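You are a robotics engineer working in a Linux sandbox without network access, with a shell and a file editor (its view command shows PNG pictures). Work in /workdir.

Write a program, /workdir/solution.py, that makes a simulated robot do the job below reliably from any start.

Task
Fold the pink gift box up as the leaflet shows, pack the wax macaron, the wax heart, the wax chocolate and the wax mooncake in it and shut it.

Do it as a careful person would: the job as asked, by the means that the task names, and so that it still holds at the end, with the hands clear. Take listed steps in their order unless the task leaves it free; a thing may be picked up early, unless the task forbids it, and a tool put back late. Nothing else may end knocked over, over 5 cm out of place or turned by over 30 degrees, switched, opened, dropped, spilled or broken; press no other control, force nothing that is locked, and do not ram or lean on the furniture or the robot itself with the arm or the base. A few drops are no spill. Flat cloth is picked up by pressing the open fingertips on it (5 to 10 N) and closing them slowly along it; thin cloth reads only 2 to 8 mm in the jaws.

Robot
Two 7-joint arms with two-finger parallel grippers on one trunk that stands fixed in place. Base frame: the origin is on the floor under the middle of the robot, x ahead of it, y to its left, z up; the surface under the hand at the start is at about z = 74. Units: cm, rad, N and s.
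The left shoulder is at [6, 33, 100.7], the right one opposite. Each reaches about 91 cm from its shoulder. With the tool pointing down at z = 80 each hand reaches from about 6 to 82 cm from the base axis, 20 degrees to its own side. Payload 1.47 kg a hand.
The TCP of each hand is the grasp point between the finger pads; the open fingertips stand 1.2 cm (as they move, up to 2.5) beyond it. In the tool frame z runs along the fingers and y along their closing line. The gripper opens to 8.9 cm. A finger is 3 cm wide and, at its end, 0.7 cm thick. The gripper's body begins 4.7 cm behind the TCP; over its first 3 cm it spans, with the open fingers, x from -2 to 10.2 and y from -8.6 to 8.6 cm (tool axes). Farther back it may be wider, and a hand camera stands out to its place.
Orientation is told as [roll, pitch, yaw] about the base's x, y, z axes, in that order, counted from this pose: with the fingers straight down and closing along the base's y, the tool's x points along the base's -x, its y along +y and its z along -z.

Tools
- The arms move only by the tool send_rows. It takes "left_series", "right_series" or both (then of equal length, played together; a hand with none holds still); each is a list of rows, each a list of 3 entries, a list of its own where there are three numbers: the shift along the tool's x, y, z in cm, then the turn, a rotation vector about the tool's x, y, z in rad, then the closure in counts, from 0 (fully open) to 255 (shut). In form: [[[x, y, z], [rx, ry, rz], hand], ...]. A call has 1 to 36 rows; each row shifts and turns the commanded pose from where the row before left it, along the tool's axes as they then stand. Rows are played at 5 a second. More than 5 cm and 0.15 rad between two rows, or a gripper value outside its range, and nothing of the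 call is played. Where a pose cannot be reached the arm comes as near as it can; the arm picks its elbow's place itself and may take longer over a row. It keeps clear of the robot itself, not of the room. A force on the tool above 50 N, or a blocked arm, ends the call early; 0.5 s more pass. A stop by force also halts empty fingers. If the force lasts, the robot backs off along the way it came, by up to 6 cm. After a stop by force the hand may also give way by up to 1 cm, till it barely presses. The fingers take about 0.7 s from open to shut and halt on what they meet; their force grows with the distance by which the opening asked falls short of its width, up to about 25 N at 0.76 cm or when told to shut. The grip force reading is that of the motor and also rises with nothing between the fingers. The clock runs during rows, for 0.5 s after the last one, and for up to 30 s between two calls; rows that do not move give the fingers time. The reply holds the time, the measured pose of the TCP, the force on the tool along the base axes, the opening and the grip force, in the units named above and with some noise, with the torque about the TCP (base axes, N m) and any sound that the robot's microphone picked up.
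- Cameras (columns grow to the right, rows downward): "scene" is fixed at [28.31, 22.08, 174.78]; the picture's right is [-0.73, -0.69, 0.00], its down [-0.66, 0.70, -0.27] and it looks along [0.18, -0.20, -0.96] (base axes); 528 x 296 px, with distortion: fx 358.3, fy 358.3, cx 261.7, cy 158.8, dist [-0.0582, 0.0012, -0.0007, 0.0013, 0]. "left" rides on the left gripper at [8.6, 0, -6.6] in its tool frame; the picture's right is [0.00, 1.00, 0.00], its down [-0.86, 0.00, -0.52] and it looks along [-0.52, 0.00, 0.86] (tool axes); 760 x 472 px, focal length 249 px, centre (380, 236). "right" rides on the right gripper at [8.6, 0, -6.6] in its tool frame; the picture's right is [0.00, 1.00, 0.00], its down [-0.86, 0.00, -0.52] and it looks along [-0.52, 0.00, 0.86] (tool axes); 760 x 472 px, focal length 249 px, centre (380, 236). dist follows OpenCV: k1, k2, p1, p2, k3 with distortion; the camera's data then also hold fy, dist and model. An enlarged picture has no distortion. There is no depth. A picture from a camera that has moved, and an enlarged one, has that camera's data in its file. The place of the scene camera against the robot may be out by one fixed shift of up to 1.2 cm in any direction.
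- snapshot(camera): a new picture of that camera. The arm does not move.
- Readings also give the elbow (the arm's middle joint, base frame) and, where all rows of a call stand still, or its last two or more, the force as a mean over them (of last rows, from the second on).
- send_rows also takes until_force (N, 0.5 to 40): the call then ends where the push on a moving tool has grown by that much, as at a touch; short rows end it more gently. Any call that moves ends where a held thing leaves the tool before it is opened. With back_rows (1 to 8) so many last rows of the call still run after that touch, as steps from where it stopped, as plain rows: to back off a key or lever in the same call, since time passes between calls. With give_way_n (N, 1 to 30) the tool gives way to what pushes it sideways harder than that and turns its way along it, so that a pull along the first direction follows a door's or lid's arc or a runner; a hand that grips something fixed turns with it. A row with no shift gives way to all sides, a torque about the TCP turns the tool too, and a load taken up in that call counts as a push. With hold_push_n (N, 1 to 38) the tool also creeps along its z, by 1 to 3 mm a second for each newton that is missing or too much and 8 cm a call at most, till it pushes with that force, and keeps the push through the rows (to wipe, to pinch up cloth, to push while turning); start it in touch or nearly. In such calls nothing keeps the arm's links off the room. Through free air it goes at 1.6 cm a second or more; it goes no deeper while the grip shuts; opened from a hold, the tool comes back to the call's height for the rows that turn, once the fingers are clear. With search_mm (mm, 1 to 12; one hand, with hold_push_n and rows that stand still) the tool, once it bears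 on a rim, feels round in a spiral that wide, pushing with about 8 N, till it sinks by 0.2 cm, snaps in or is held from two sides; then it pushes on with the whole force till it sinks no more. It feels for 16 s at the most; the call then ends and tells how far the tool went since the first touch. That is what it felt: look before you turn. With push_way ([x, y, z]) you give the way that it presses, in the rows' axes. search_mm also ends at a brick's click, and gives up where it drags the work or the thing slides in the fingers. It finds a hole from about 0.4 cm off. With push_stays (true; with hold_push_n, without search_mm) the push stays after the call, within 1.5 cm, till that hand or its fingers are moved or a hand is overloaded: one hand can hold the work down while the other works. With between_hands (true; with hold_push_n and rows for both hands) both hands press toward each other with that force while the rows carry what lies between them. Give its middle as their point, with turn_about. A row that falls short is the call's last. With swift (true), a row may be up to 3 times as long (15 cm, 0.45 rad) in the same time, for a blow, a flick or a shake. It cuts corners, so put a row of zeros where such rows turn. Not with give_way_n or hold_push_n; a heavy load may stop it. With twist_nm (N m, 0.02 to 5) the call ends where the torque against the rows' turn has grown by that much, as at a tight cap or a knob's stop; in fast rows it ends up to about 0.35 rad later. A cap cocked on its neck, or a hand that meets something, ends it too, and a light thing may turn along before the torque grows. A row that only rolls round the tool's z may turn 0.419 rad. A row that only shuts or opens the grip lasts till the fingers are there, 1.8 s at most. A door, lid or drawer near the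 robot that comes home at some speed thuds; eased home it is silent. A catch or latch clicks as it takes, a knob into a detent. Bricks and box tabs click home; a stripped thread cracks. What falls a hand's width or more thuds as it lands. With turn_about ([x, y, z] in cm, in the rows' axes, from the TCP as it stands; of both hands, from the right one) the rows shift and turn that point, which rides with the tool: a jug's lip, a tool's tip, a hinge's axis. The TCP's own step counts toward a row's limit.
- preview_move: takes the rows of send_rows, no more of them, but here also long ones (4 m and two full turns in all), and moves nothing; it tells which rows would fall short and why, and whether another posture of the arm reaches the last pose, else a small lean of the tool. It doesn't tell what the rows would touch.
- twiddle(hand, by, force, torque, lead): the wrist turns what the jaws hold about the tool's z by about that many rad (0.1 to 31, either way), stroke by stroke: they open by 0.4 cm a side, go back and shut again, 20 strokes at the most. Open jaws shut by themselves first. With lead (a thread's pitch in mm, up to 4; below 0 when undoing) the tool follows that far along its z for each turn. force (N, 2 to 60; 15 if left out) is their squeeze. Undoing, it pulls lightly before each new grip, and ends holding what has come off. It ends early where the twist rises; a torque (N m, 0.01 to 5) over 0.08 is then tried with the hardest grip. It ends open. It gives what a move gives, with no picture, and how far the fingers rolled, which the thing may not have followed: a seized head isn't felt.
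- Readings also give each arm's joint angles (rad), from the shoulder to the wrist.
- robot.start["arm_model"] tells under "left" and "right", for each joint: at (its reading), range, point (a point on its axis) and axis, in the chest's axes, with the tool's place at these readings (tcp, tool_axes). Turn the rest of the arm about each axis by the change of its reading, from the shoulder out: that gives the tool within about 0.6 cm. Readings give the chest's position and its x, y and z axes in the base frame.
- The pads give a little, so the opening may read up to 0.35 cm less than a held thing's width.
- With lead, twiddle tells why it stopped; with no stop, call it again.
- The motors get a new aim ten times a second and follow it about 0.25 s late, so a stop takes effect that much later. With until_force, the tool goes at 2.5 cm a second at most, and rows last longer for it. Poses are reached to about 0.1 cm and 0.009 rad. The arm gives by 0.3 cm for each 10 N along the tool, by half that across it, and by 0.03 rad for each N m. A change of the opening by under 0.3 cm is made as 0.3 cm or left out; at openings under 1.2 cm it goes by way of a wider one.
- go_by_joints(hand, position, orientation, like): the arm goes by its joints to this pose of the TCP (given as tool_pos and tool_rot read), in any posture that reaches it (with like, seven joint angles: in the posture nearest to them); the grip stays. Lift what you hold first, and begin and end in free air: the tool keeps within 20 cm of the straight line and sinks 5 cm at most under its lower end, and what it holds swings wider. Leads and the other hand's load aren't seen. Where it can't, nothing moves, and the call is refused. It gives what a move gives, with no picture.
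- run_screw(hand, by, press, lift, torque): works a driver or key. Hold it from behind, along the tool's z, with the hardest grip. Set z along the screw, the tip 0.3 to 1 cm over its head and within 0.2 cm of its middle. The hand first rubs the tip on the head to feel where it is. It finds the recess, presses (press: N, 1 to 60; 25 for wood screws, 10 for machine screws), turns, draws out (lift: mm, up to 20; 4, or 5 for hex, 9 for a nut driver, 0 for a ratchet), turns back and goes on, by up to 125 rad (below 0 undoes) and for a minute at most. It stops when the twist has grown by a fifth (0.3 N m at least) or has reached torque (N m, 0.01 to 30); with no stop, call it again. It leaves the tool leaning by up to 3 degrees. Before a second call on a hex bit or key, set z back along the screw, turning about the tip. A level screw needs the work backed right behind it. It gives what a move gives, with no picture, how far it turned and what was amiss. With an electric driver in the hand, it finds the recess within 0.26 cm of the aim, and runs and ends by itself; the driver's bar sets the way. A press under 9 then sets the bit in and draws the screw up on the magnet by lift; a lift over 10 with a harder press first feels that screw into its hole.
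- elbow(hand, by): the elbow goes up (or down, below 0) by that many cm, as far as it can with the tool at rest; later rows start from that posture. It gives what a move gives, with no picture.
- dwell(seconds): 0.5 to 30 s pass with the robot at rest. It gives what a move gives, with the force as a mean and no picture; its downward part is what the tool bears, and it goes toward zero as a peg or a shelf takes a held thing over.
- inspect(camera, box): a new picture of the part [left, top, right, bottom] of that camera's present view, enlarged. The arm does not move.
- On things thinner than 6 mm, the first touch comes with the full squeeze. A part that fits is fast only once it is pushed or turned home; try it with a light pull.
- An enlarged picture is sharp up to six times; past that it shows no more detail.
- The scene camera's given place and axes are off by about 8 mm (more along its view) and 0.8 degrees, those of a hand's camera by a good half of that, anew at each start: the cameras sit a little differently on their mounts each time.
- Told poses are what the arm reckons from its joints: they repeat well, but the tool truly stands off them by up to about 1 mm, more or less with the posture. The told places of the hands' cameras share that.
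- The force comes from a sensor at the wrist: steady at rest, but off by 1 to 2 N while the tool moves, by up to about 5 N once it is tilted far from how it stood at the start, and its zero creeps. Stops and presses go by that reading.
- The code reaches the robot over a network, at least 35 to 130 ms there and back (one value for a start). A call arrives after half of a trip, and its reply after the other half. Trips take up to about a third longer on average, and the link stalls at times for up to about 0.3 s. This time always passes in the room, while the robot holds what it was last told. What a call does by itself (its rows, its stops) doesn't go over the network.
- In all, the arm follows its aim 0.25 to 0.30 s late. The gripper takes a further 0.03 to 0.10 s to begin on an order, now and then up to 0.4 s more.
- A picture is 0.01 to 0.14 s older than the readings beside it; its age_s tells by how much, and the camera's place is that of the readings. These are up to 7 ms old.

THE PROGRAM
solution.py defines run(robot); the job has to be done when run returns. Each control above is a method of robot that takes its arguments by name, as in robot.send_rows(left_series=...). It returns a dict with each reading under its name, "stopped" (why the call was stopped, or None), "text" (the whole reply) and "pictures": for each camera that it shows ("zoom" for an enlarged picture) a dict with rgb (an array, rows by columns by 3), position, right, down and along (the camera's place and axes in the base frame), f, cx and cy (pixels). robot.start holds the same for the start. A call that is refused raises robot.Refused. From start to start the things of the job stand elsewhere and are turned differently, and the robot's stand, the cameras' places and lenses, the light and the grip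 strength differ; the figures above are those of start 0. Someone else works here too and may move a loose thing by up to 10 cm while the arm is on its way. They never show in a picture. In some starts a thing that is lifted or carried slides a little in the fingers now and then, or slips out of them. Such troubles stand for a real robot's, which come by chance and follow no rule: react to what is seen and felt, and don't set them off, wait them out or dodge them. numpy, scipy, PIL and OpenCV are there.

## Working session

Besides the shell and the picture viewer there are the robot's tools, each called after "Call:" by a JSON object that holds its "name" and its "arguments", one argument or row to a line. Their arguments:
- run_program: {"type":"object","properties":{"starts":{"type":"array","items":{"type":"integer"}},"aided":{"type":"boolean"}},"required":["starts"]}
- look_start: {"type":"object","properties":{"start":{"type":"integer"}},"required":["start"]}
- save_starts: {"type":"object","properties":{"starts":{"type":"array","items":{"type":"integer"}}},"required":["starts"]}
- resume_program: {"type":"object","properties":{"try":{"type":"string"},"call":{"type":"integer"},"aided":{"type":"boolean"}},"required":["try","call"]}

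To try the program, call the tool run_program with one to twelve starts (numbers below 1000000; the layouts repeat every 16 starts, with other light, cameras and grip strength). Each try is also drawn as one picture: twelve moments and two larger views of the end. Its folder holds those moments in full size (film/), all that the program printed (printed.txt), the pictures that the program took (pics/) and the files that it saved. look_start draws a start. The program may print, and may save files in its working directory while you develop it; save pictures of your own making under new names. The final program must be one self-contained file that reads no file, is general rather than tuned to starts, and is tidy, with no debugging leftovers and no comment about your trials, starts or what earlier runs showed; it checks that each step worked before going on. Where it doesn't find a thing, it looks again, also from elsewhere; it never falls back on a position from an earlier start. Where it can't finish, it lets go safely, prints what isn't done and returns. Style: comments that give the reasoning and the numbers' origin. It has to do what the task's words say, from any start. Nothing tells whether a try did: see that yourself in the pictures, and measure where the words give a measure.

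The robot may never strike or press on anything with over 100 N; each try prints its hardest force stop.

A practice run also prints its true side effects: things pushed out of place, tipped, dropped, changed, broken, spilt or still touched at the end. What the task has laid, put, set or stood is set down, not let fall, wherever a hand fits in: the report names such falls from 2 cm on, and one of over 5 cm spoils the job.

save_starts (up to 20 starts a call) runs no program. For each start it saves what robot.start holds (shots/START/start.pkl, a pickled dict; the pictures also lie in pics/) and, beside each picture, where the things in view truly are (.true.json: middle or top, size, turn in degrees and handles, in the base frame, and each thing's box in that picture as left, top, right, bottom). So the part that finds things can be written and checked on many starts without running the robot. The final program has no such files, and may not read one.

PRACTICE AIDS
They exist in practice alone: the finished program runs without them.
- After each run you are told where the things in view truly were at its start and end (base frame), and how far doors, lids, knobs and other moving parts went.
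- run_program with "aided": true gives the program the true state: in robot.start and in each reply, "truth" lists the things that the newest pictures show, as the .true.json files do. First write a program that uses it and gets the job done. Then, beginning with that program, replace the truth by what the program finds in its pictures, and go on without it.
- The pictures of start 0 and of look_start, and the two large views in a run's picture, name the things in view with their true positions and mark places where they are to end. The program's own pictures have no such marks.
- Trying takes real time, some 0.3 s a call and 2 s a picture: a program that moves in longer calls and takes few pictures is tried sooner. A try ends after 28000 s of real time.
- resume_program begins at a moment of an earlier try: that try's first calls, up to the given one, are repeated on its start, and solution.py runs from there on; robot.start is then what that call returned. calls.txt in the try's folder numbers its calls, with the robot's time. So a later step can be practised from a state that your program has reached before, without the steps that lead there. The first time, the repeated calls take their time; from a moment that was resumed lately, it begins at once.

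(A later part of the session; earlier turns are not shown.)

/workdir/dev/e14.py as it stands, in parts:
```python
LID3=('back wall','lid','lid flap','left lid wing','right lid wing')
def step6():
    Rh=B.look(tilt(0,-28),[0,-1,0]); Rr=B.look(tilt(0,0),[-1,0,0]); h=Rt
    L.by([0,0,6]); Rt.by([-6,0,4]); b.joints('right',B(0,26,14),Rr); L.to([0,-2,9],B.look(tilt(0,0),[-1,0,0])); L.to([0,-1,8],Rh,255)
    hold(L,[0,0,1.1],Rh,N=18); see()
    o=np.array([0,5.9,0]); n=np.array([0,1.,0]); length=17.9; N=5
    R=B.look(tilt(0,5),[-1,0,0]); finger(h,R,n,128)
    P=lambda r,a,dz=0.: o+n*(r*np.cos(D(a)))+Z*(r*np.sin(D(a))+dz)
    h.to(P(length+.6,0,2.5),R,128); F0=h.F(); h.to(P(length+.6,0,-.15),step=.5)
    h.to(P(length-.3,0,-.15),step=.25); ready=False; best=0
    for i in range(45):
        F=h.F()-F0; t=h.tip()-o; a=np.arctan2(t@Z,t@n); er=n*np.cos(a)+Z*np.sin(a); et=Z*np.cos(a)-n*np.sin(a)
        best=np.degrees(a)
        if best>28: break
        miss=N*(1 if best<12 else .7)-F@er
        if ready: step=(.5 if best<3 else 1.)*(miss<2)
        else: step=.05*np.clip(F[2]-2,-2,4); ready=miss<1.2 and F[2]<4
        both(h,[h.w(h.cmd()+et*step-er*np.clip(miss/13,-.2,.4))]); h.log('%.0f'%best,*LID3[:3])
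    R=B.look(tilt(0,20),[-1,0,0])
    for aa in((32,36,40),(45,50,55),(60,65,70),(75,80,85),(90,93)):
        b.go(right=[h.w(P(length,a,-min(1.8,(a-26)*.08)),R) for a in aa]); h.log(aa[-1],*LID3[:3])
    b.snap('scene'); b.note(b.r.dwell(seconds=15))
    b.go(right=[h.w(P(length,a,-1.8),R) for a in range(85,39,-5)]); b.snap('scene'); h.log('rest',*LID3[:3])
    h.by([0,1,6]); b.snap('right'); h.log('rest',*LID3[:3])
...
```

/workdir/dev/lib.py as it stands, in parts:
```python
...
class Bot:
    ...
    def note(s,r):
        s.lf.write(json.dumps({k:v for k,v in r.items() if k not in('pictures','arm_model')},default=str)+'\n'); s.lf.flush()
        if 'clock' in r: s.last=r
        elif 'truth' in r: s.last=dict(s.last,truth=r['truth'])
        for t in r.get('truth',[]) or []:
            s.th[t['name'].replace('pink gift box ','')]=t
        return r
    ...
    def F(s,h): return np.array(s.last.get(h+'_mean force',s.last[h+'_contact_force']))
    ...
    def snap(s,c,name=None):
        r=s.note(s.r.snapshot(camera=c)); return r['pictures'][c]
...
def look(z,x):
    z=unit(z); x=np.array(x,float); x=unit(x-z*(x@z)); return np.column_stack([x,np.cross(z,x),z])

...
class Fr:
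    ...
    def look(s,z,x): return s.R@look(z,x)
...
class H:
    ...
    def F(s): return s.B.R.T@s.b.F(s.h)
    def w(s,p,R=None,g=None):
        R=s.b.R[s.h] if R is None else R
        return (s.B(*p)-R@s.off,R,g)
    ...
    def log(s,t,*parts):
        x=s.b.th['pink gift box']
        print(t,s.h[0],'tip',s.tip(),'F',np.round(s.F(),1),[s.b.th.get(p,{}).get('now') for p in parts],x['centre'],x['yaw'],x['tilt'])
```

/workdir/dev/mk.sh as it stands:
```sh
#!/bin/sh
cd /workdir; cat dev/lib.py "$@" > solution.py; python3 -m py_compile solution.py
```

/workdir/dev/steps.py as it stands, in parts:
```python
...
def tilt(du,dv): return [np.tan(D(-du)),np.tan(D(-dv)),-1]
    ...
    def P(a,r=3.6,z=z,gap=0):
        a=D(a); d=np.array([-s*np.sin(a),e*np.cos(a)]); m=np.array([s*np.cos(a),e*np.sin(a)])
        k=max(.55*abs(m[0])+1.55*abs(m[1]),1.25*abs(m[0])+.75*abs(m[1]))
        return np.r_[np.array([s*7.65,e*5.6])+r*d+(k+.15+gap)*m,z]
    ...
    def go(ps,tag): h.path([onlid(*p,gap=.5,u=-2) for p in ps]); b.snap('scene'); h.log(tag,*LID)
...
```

Call:
{"name": "resume_program", "arguments": {
  "try": "034_start2",
  "call": 218,
  "aided": true
}}

```text
start 2: the program ran to its end; ended at 354 s after 41 calls; force stops 0; side effects: sweet box is still touched; picture: runs/048_start2/film.png
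truly, at the start (base frame, cm): pink gift box middle [48.9, -6.1, 74.1], turned 177.0 degrees; wax macaron middle [53.3, 21.7, 75.0], turned -23.0 degrees; pink gift box inside top [48.9, -6.3, 74.3], turned 177.0 degrees; wax heart middle [69.8, 13.6, 74.9], turned -86.0 degrees; wax chocolate middle [51.3, -37.0, 74.8], turned 177.0 degrees; wax mooncake middle [69.6, -29.9, 74.9], turned -21.0 degrees; core pin middle [47.0, 30.5, 77.3], turned -90.0 degrees; pink gift box inner wall middle [49.5, 6.3, 74.1], turned to 0.0 degrees (shut 90.0, open 0.0); pink gift box right lid wing middle [39.5, -21.1, 74.1], turned to 0.0 degrees (shut 90.0, open 0.0); pink gift box wall top middle [49.4, 4.1, 74.1], turned to -0.0 degrees (shut 90.0, open 0.0); pink gift box right front ear middle [39.7, 2.4, 74.1], turned to -0.0 degrees (shut 90.0, open 0.0); pink gift box lid middle [48.1, -21.3, 74.1], turned to -0.0 degrees (shut 90.0, open 0.0); pink gift box front wall middle [49.3, 1.8, 74.1], turned to -0.0 degrees (shut 90.0, open 0.0); core pin middle [47.0, 34.5, 77.3], turned -90.0 degrees; pink gift box lid flap middle [47.7, -28.2, 74.1], turned to 0.0 degrees (shut 90.0, open 0.0); pink gift box right back ear middle [38.9, -13.4, 74.1], turned to 0.0 degrees (shut 90.0, open 0.0)
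truly, at the end (base frame, cm): pink gift box middle [52.6, -4.2, 74.1], turned 180.0 degrees; wax macaron middle [53.3, 21.7, 75.0], turned -23.0 degrees; pink gift box inside top [52.6, -4.3, 74.3], turned 180.0 degrees; wax heart middle [69.8, 13.6, 74.9], turned -86.0 degrees; wax chocolate middle [51.3, -37.0, 74.8], turned 177.0 degrees; wax mooncake middle [69.6, -29.9, 74.9], turned -21.0 degrees; pink gift box inner wall middle [52.6, 1.0, 76.2], turned to 91.6 degrees (shut 90.0, open 0.0); pink gift box wall top middle [52.6, 1.4, 78.1], turned to 87.3 degrees (shut 90.0, open 0.0); pink gift box front wall middle [52.6, 1.8, 76.1], turned to 89.2 degrees (shut 90.0, open 0.0); pink gift box left front ear middle [57.8, 1.4, 76.1], turned to 89.5 degrees (shut 90.0, open 0.0); pink gift box left side middle [60.3, -4.2, 76.1], turned to 88.9 degrees (shut 90.0, open 0.0); pink gift box right side middle [44.9, -4.2, 76.1], turned to 88.9 degrees (shut 90.0, open 0.0); pink gift box left back ear middle [58.0, -10.1, 76.1], turned to 80.5 degrees (shut 90.0, open 0.0); pink gift box right back ear middle [47.1, -10.2, 76.1], turned to 79.0 degrees (shut 90.0, open 0.0); pink gift box back wall middle [52.5, -12.1, 74.2], turned to 0.4 degrees (shut 90.0, open 0.0); pink gift box lid middle [52.5, -19.4, 74.3], turned to 1.1 degrees (shut 90.0, open 0.0)
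truly, parts that move: pink gift box inner wall turns from 90 (shut) to 0 (open) degrees: 0 at the start, 0 to 91.6 on the way, 91.6 at the end; pink gift box right lid wing turns from 90 (shut) to 0 (open) degrees: 0 at the start, 0 to 0.1 on the way, 0.1 at the end; pink gift box wall top turns from 90 (shut) to 0 (open) degrees: -0 at the start, -0 to 87.4 on the way, 87.3 at the end; pink gift box right front ear turns from 90 (shut) to 0 (open) degrees: -0 at the start, -0 to 89.5 on the way, 89.5 at the end; pink gift box lid turns from 90 (shut) to 0 (open) degrees: -0 at the start, -0 to 17.4 on the way, 1.1 at the end; pink gift box front wall turns from 90 (shut) to 0 (open) degrees: -0 at the start, -0 to 89.2 on the way, 89.2 at the end; pink gift box lid flap turns from 90 (shut) to 0 (open) degrees: 0 at the start, 0 to 3.1 on the way, 3.1 at the end; pink gift box right back ear turns from 90 (shut) to 0 (open) degrees: 0 at the start, 0 to 79 on the way, 79 at the end
hold l tip [-0.06  0.    1.  ] F [ 0.  -0.9 17.7] [] [52.6, -4.3, 74.1] -180.0 0
0 r tip [-0.06 23.6   0.03] F [-0.   4.4  2.6] [0.1, 0.0, 0.0] [52.6, -4.3, 74.1] -180.0 0
0 r tip [-0.05 23.59  0.03] F [0.1 5.6 2.5] [0.1, 0.0, 0.0] [52.6, -4.3, 74.1] -180.0 0
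0 r tip [ 0.01 23.62  0.38] F [-0.3  4.   0.1] [0.1, 0.7, 0.0] [52.6, -4.2, 74.1] 180.0 0
1 r tip [ 0.02 23.59  0.87] F [0.3 4.9 0. ] [0.1, 1.7, 0.0] [52.6, -4.2, 74.1] 180.0 0
3 r tip [ 0.01 23.53  1.44] F [-0.   5.5  0.4] [0.1, 3.0, 0.1] [52.6, -4.2, 74.1] 180.0 0
5 r tip [-0.   23.43  2.41] F [0.5 4.6 0.3] [0.1, 4.8, 0.6] [52.6, -4.2, 74.1] 180.0 0
8 r tip [ 0.03 23.24  3.41] F [0.9 4.  0.5] [0.1, 6.5, 1.0] [52.6, -4.2, 74.1] 180.0 0
11 r tip [ 0.01 23.02  4.35] F [0.6 4.6 0.8] [0.1, 8.6, 1.6] [52.6, -4.2, 74.1] 180.0 0
14 r tip [ 0.03 22.71  5.42] F [-0.9  2.9  0.4] [0.1, 9.9, 1.7] [52.6, -4.2, 74.1] 180.0 0
18 r tip [ 0.01 22.35  6.31] F [0.2 4.  0.8] [0.1, 12.1, 2.4] [52.6, -4.2, 74.1] 180.0 0
21 r tip [ 0.05 21.99  7.23] F [0.3 2.6 0.2] [0.1, 13.1, 2.6] [52.6, -4.2, 74.1] 180.0 0
24 r tip [ 0.05 21.47  8.19] F [0.8 2.9 0.6] [0.1, 15.2, 3.0] [52.6, -4.2, 74.1] 180.0 0
28 r tip [ 0.04 20.96  9.01] F [0.1 3.3 0.8] [0.1, 17.4, 3.1] [52.6, -4.2, 74.1] 180.0 0
40 r tip [ 0.04 19.57 10.39] F [-0.1 -0.1 -0.3] [0.4, 17.4, 3.1] [52.6, -4.2, 74.1] 180.0 0
55 r tip [ 0.03 16.1  12.87] F [0.2 0.1 0. ] [0.4, 17.4, 3.1] [52.6, -4.2, 74.1] 180.0 0
70 r tip [ 0.04 11.95 15.  ] F [ 0.2  0.  -0.2] [0.4, 17.4, 3.1] [52.6, -4.2, 74.1] 180.0 0
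85 r tip [ 0.09  7.42 16.01] F [ 0.2  0.2 -0.1] [0.4, 17.4, 3.1] [52.6, -4.2, 74.1] 180.0 0
93 r tip [ 0.14  4.97 16.06] F [ 0.3  0.2 -0.2] [0.4, 17.4, 3.1] [52.6, -4.2, 74.1] 180.0 0
rest r tip [ 0.03 19.62  9.67] F [ 0.2 -0.1 -0.3] [0.4, 17.4, 3.1] [52.6, -4.2, 74.1] 180.0 0
rest r tip [ 0.12 20.63 15.67] F [ 0.3  0.  -0.3] [0.4, 1.1, 3.1] [52.6, -4.2, 74.1] 180.0 0
```

```bash
cd /workdir; python3 - <<'EOF'
s=open('/workdir/dev/e14.py').read()
s=s.replace("if best>28: break","if best>50 or (best>6 and F@er<.5): break").replace("miss=N*(1 if best<12 else .7)-F@er","miss=np.interp(best,[2,8],[N,2.3])-F@er")
s=s.replace("step=(.5 if best<3 else 1.)*(miss<2)","step=(.5 if best<3 else 1.2)*(miss<1.2)").replace("np.clip(miss/13,-.2,.4))]); h.log('%.0f'%best,*LID3[:3])","np.clip(miss/16,-.2,.4))]); b.snap('scene') if i%3==0 else 0; h.log('%.0f'%best,*LID3[:3]) if i%3==0 else 0")
a=s.index("    R=B.look(tilt(0,20)"); e=s.index("    b.snap('scene'); b.note(b.r.dwell")
s=s[:a]+"""    R=B.look(tilt(0,20),[-1,0,0])
    b.go(right=[h.w(P(length-.2,best-3)),h.w(P(length,best-10)),h.w(P(length+.3,20)),h.w(P(length+1,14),R)],step=1.); b.snap('scene'); h.log('free',*LID3[:3])
    for aa in((15,20,25,30,35,40),(45,50,55),(60,65,70),(75,80,85),(90,95)):
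        b.go(right=[h.w(P(length,a,-1.8),R) for a in aa]); b.snap('scene'); h.log(aa[-1],*LID3[:3])
"""+s[e:]
open('/workdir/dev/e14.py','w').write(s)
EOF
dev/mk.sh dev/steps.py dev/e14.py
```

```text
(no output)
```

Call:
{"name": "resume_program", "arguments": {
  "try": "034_start2",
  "call": 218,
  "aided": true
}}

```text
start 2: the program ran to its end; ended at 355 s after 46 calls; force stops 0; side effects: sweet box is still touched; picture: runs/049_start2/film.png
truly, at the start (base frame, cm): pink gift box middle [48.9, -6.1, 74.1], turned 177.0 degrees; wax macaron middle [53.3, 21.7, 75.0], turned -23.0 degrees; pink gift box inside top [48.9, -6.3, 74.3], turned 177.0 degrees; wax heart middle [69.8, 13.6, 74.9], turned -86.0 degrees; wax chocolate middle [51.3, -37.0, 74.8], turned 177.0 degrees; wax mooncake middle [69.6, -29.9, 74.9], turned -21.0 degrees; core pin middle [47.0, 30.5, 77.3], turned -90.0 degrees; pink gift box inner wall middle [49.5, 6.3, 74.1], turned to 0.0 degrees (shut 90.0, open 0.0); pink gift box right lid wing middle [39.5, -21.1, 74.1], turned to 0.0 degrees (shut 90.0, open 0.0); pink gift box wall top middle [49.4, 4.1, 74.1], turned to -0.0 degrees (shut 90.0, open 0.0); pink gift box right front ear middle [39.7, 2.4, 74.1], turned to -0.0 degrees (shut 90.0, open 0.0); pink gift box lid middle [48.1, -21.3, 74.1], turned to -0.0 degrees (shut 90.0, open 0.0); pink gift box front wall middle [49.3, 1.8, 74.1], turned to -0.0 degrees (shut 90.0, open 0.0); core pin middle [47.0, 34.5, 77.3], turned -90.0 degrees; pink gift box lid flap middle [47.7, -28.2, 74.1], turned to 0.0 degrees (shut 90.0, open 0.0); pink gift box right back ear middle [38.9, -13.4, 74.1], turned to 0.0 degrees (shut 90.0, open 0.0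)
truly, at the end (base frame, cm): pink gift box middle [52.7, -4.3, 74.1], turned 180.0 degrees; wax macaron middle [53.3, 21.7, 75.0], turned -23.0 degrees; pink gift box inside top [52.7, -4.5, 74.3], turned 180.0 degrees; wax heart middle [69.8, 13.6, 74.9], turned -86.0 degrees; wax chocolate middle [51.3, -37.0, 74.8], turned 177.0 degrees; wax mooncake middle [69.6, -29.9, 74.9], turned -21.0 degrees; pink gift box inner wall middle [52.7, 0.9, 76.2], turned to 91.6 degrees (shut 90.0, open 0.0); pink gift box wall top middle [52.7, 1.3, 78.1], turned to 87.3 degrees (shut 90.0, open 0.0); pink gift box front wall middle [52.7, 1.6, 76.1], turned to 89.2 degrees (shut 90.0, open 0.0); pink gift box left front ear middle [58.0, 1.3, 76.1], turned to 89.5 degrees (shut 90.0, open 0.0); pink gift box right side middle [45.0, -4.3, 76.1], turned to 88.9 degrees (shut 90.0, open 0.0); pink gift box left side middle [60.4, -4.3, 76.1], turned to 88.9 degrees (shut 90.0, open 0.0); pink gift box left back ear middle [58.1, -10.3, 76.1], turned to 80.5 degrees (shut 90.0, open 0.0); pink gift box right back ear middle [47.1, -10.3, 76.1], turned to 79.0 degrees (shut 90.0, open 0.0); pink gift box back wall middle [52.6, -12.2, 74.2], turned to 0.5 degrees (shut 90.0, open 0.0); pink gift box lid middle [52.6, -19.5, 74.2], turned to -0.7 degrees (shut 90.0, open 0.0)
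truly, parts that move: pink gift box inner wall turns from 90 (shut) to 0 (open) degrees: 0 at the start, 0 to 91.6 on the way, 91.6 at the end; pink gift box right lid wing turns from 90 (shut) to 0 (open) degrees: 0 at the start, 0 to 0.1 on the way, 0.1 at the end; pink gift box wall top turns from 90 (shut) to 0 (open) degrees: -0 at the start, -0 to 87.4 on the way, 87.3 at the end; pink gift box right front ear turns from 90 (shut) to 0 (open) degrees: -0 at the start, -0 to 89.5 on the way, 89.5 at the end; pink gift box lid turns from 90 (shut) to 0 (open) degrees: -0 at the start, -0.7 to 7.9 on the way, -0.7 at the end; pink gift box front wall turns from 90 (shut) to 0 (open) degrees: -0 at the start, -0 to 89.2 on the way, 89.2 at the end; pink gift box lid flap turns from 90 (shut) to 0 (open) degrees: 0 at the start, 0 to 1.1 on the way, 1.1 at the end; pink gift box right back ear turns from 90 (shut) to 0 (open) degrees: 0 at the start, 0 to 79 on the way, 79 at the end
hold l tip [-0.05  0.01  1.  ] F [-1.3  0.5 17. ] [] [52.7, -4.3, 74.1] -180.0 0
0 r tip [-0.07 23.65  0.  ] F [0.1 4.3 2.5] [0.1, -0.0, 0.0] [52.7, -4.3, 74.1] -180.0 0
1 r tip [-0.   23.59  1.01] F [-1.1  4.3  0. ] [0.1, 1.9, 0.0] [52.6, -4.3, 74.1] 180.0 0
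11 r tip [ 0.06 23.03  4.49] F [0.7 2.5 0. ] [0.1, 7.9, 1.1] [52.6, -4.3, 74.1] 180.0 0
free r tip [-0.01 24.21  4.6 ] F [ 0.2  0.  -0.1] [0.1, 7.9, 1.1] [52.6, -4.3, 74.1] 180.0 0
40 r tip [ 0.02 19.64  9.7 ] F [ 0.3  0.  -0.1] [0.5, 7.9, 1.1] [52.6, -4.3, 74.1] 180.0 0
55 r tip [ 0.05 16.2  12.78] F [0.4 0.1 0. ] [0.5, 7.9, 1.1] [52.6, -4.3, 74.1] 180.0 0
70 r tip [ 0.03 12.08 14.94] F [0.  0.  0.2] [0.5, 7.9, 1.1] [52.6, -4.3, 74.1] 180.0 0
85 r tip [ 0.06  7.47 15.94] F [ 0.5 -0.2  0.1] [0.5, 7.9, 1.1] [52.6, -4.3, 74.1] 180.0 0
95 r tip [ 0.06  4.38 15.93] F [0.5 0.1 0. ] [0.5, 7.9, 1.1] [52.6, -4.3, 74.1] 180.0 0
rest r tip [ 0.   19.66  9.61] F [ 0.1 -0.2  0. ] [0.5, 7.9, 1.1] [52.7, -4.3, 74.1] 180.0 0
rest r tip [ 0.09 20.69 15.61] F [ 0.4  0.2 -0.1] [0.5, -0.7, 1.1] [52.7, -4.3, 74.1] 180.0 0
```

```bash
cd /workdir; ls; ls dev; wc -l dev/*.py; cat dev/mk.sh
```

```text
__pycache__
dev
pics
runs
shots
solution.py
start0
view
e01.py
e02.py
e03.py
e04.py
e05.py
e06.py
e07.py
e08.py
e09.py
e10.py
e11.py
e12.py
e13.py
e14.py
kin.py
lg.py
lib.py
maps.py
mk.sh
steps.py
vis.py
   27 dev/e01.py
   23 dev/e02.py
   23 dev/e03.py
   26 dev/e04.py
    2 dev/e05.py
   19 dev/e06.py
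    2 dev/e07.py
   18 dev/e08.py
    2 dev/e09.py
   13 dev/e10.py
    2 dev/e11.py
   29 dev/e12.py
   20 dev/e13.py
   27 dev/e14.py
   23 dev/kin.py
   10 dev/lg.py
  130 dev/lib.py
   30 dev/maps.py
  182 dev/steps.py
   26 dev/vis.py
  634 total
#!/bin/sh
cd /workdir; cat dev/lib.py "$@" > solution.py; python3 -m py_compile solution.py
```

```bash
cd /workdir; cat dev/lib.py
```

```text
import numpy as np, cv2, json
from scipy.spatial.transform import Rotation as Rot, Slerp
np.set_printoptions(precision=2,suppress=True,linewidth=200)
R0=np.diag([-1.,1,-1])
def rpy2R(a): return Rot.from_euler('xyz',a).as_matrix()@R0
def R2rpy(R): return Rot.from_matrix(R@R0).as_euler('xyz')
def Rz(a): return Rot.from_rotvec([0,0,a]).as_matrix()
def Ry(a): return Rot.from_rotvec([0,a,0]).as_matrix()
def Rx(a): return Rot.from_rotvec([a,0,0]).as_matrix()
def unit(v): v=np.asarray(v,float); return v/np.linalg.norm(v)
D=np.radians
def rodr(a,t):
    K=np.array([[0,-a[2],a[1]],[a[2],0,-a[0]],[-a[1],a[0],0]]); return np.eye(3)+np.sin(t)*K+(1-np.cos(t))*K@K
class Kin:
    def __init__(s,start,h):
        sg=1 if h=='right' else -1; y=-33*sg; s.sg=sg
        s.pt=np.array([[6,y,100.7],[6,y,100.7],[6,y,130],[11.25,y,130],[3.5,y,164.26],[3.5,y,164.26],[-4.1,y,173.96]])
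        s.ax=np.array([[0,0,sg],[0,1,0]]*3+[[0,0,sg]],float); s.tcp=np.array([-4.1,y,188.93]); s.T=np.diag([-1.,-1,1])
        s.rg=np.array([[-3.05,3.05],[-2.02,2.05],[-3.05,3.05],[-.05,3.15],[-3.05,3.05],[-1.65,3.1],[-3.05,3.05]])
    def fk(s,q):
        R=np.eye(3); t=np.zeros(3); P=[];A=[]
        for i in range(7):
            P.append(R@s.pt[i]+t); A.append(R@s.ax[i])
            Q=rodr(s.ax[i],q[i]); t=t+R@(s.pt[i]-Q@s.pt[i]); R=R@Q
        return R@s.tcp+t,R@s.T,np.array(P),np.array(A)
    def ik(s,p,R,q3=0.):
        q=np.array([s.sg*np.arctan2(p[1]-s.pt[0,1],p[0]-6),.3,q3,1.9,0,.95,0]); free=[0,1,3,4,5,6]
        X=s.fk(q)[1]; q[6]=np.arctan2(R[:,0]@X[:,1],R[:,0]@X[:,0])*s.sg
        for _ in range(80):
            x,X,P,A=s.fk(q); e=np.r_[(p-x)/30,Rot.from_matrix(R@X.T).as_rotvec()]
            if np.linalg.norm(e)<1e-3: break
            J=np.vstack([np.cross(A,x-P).T/30,A.T])[:,free]
            dq=J.T@np.linalg.solve(J@J.T+1e-3*np.eye(6),e); q[free]+=dq*min(1,.2/np.abs(dq).max())
        q[6]=(q[6]+np.pi)%(2*np.pi)-np.pi
        return q
class Bot:
    def __init__(s,robot):
        s.r=robot; s.last=robot.start; s.p={}; s.R={}; s.g={}; s.th={}; s.n=0; s.K={h:Kin(robot.start,h) for h in('left','right')}; s.lf=open('log.jsonl','w')
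        for h in('left','right'):
            s.sync(h); s.g[h]=int(np.clip(round(255*(1-s.last[h+'_width']/8.9)),0,255))
        s.note(robot.start)
    def note(s,r):
        s.lf.write(json.dumps({k:v for k,v in r.items() if k not in('pictures','arm_model')},default=str)+'\n'); s.lf.flush()
        if 'clock' in r: s.last=r
        elif 'truth' in r: s.last=dict(s.last,truth=r['truth'])
        for t in r.get('truth',[]) or []:
            s.th[t['name'].replace('pink gift box ','')]=t
        return r
    def pos(s,h): return np.array(s.last[h+'_tool_pos'])
    def rot(s,h): return rpy2R(s.last[h+'_tool_rot'])
    def F(s,h): return np.array(s.last.get(h+'_mean force',s.last[h+'_contact_force']))
    def sync(s,h): s.p[h]=s.pos(h); s.R[h]=s.rot(h)
    def joints(s,h,p,R,**k):
        k.setdefault('like',np.clip(s.K[h].ik(np.array(p,float),R),-3.05,3.05).tolist())
        r=s.note(s.r.go_by_joints(hand=h,position=list(map(float,p)),orientation=list(map(float,R2rpy(R))),**k))
        s.p[h]=np.array(p,float); s.R[h]=R; return r
    def expand(s,h,wps,step,astep):
        p,R,g=s.p[h],s.R[h],s.g[h]; out=[]
        for w in wps:
            q=p if w[0] is None else np.array(w[0],float); Q=R if len(w)<2 or w[1] is None else w[1]; k=g if len(w)<3 or w[2] is None else w[2]
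            rv=Rot.from_matrix(R.T@Q).as_rotvec()
            n=max(1,int(np.ceil(max(np.linalg.norm(q-p)/step,np.linalg.norm(rv)/astep)-1e-6)))
            for i in range(1,n+1): out.append((p+(q-p)*i/n,R@Rot.from_rotvec(rv*i/n).as_matrix(),k))
            p,R,g=q,Q,k
        return out
    def go(s,left=None,right=None,step=3.,astep=.13,**k):
        P={h:s.expand(h,w,step,astep) for h,w in(('left',left),('right',right)) if w}
        n=max(map(len,P.values()))
        for h in P: P[h]+=[P[h][-1]]*(n-len(P[h]))
        for a in range(0,n,36):
            A={}
            for h in P:
                rows=[]
                for q,Q,g in P[h][a:a+36]:
                    rows.append([(s.R[h].T@(q-s.p[h])).tolist(),Rot.from_matrix(s.R[h].T@Q).as_rotvec().tolist(),float(g)])
                    s.p[h],s.R[h],s.g[h]=q,Q,g
                A[h+'_series']=rows
            r=s.note(s.r.send_rows(**A,**k))
            if r['stopped'] or 'out of reach' in r['text']:
                for h in P: s.sync(h)
                if 'out of reach' in r['text'] or 'blocked' in r['text'] or 'passed its limit' in r['text']: print(r['text']); raise SystemError('stop')
                break
        for l in r['text'].split('\n'):
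            if not l.startswith(('left_','right_','clock','chest','left joints','right joints','stops so','hardest')) and 'as much as was asked' not in l: print('   >>',l[:150])
        return r
    def mv(s,h,p=None,R=None,g=None,**k): return s.go(**{h:[(p,R,g)]},**k)
    def snap(s,c,name=None):
        r=s.note(s.r.snapshot(camera=c)); return r['pictures'][c]
    def zoom(s,c,box):
        r=s.note(s.r.inspect(camera=c,box=[int(x) for x in box])); return r['pictures']['zoom']
    def st(s,h,tag=''):
        print(tag,h,'t=%.1f'%s.last['clock'],'p',s.pos(h),'err',s.pos(h)-s.p[h],'F',s.F(h),'w',s.last[h+'_width'],s.last[h+'_finger_force'])
    def ang(s,tag=''):
        b=s.th['pink gift box']
        print(tag,'box',b['centre'],b['yaw'],b['tilt'],{''.join(w[0] for w in t['name'].split()[3:]):t['now'] for t in s.last['truth'] if 'now' in t and abs(t['now'])>0.5})
def look(z,x):
    z=unit(z); x=np.array(x,float); x=unit(x-z*(x@z)); return np.column_stack([x,np.cross(z,x),z])

def proj(c,P):
    d=np.asarray(P,float)-c['position']; z=d@c['along']
    return np.stack([c['cx']+c['f']*(d@c['right'])/z,c['cy']+c['f']*(d@c['down'])/z],-1)
class Fr:
    def __init__(s,b):
        s.b=b; s.upd()
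    def upd(s):
        b=s.b; t=b.th['pink gift box']; s.o=np.array([*t['centre'][:2],74.]); a=[D(t['yaw'])]
        for t in b.last['truth']:
            n=t['name'][14:]; k={'back wall':0,'lid':0,'lid flap':0,'front wall':180,'wall top':180,'inner wall':180,'right side':90,'left side':-90}.get(n)
            if k is not None: a+=[a[0]+(np.arctan2(t['axis'][1],t['axis'][0])+D(k)-a[0]+np.pi)%(2*np.pi)-np.pi]*2
        s.a=np.mean(a); s.R=Rz(s.a)
    def __call__(s,u,v,z): return s.o+s.R@[u,v,z]
    def d(s,u,v,z): return s.R@np.array([u,v,z],float)
    def inv(s,p): return s.R.T@(np.array(p)-s.o)
    def look(s,z,x): return s.R@look(z,x)
def tipz(g): return np.interp(g,[0,64,128,200,255],[1.24,1.94,2.38,2.51,2.43])
class H:
    """one hand, driven by a point on its fingers, in the box frame"""
    def __init__(s,b,h,B): s.b=b; s.h=h; s.B=B; s.off=np.array([0,0,2.43])
    def tip(s): return s.B.inv(s.b.pos(s.h)+s.b.rot(s.h)@s.off)
    def cmd(s): return s.B.inv(s.b.p[s.h]+s.b.R[s.h]@s.off)
    def F(s): return s.B.R.T@s.b.F(s.h)
    def w(s,p,R=None,g=None):
        R=s.b.R[s.h] if R is None else R
        return (s.B(*p)-R@s.off,R,g)
    def to(s,p,R=None,g=None,**k): return s.b.go(**{s.h:[s.w(p,R,g)]},**k)
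    def path(s,ps,**k): return s.b.go(**{s.h:[s.w(p) for p in ps]},**k)
    def by(s,d,**k): return s.to(s.cmd()+d,**k)
    def log(s,t,*parts):
        x=s.b.th['pink gift box']
        print(t,s.h[0],'tip',s.tip(),'F',np.round(s.F(),1),[s.b.th.get(p,{}).get('now') for p in parts],x['centre'],x['yaw'],x['tilt'])
```

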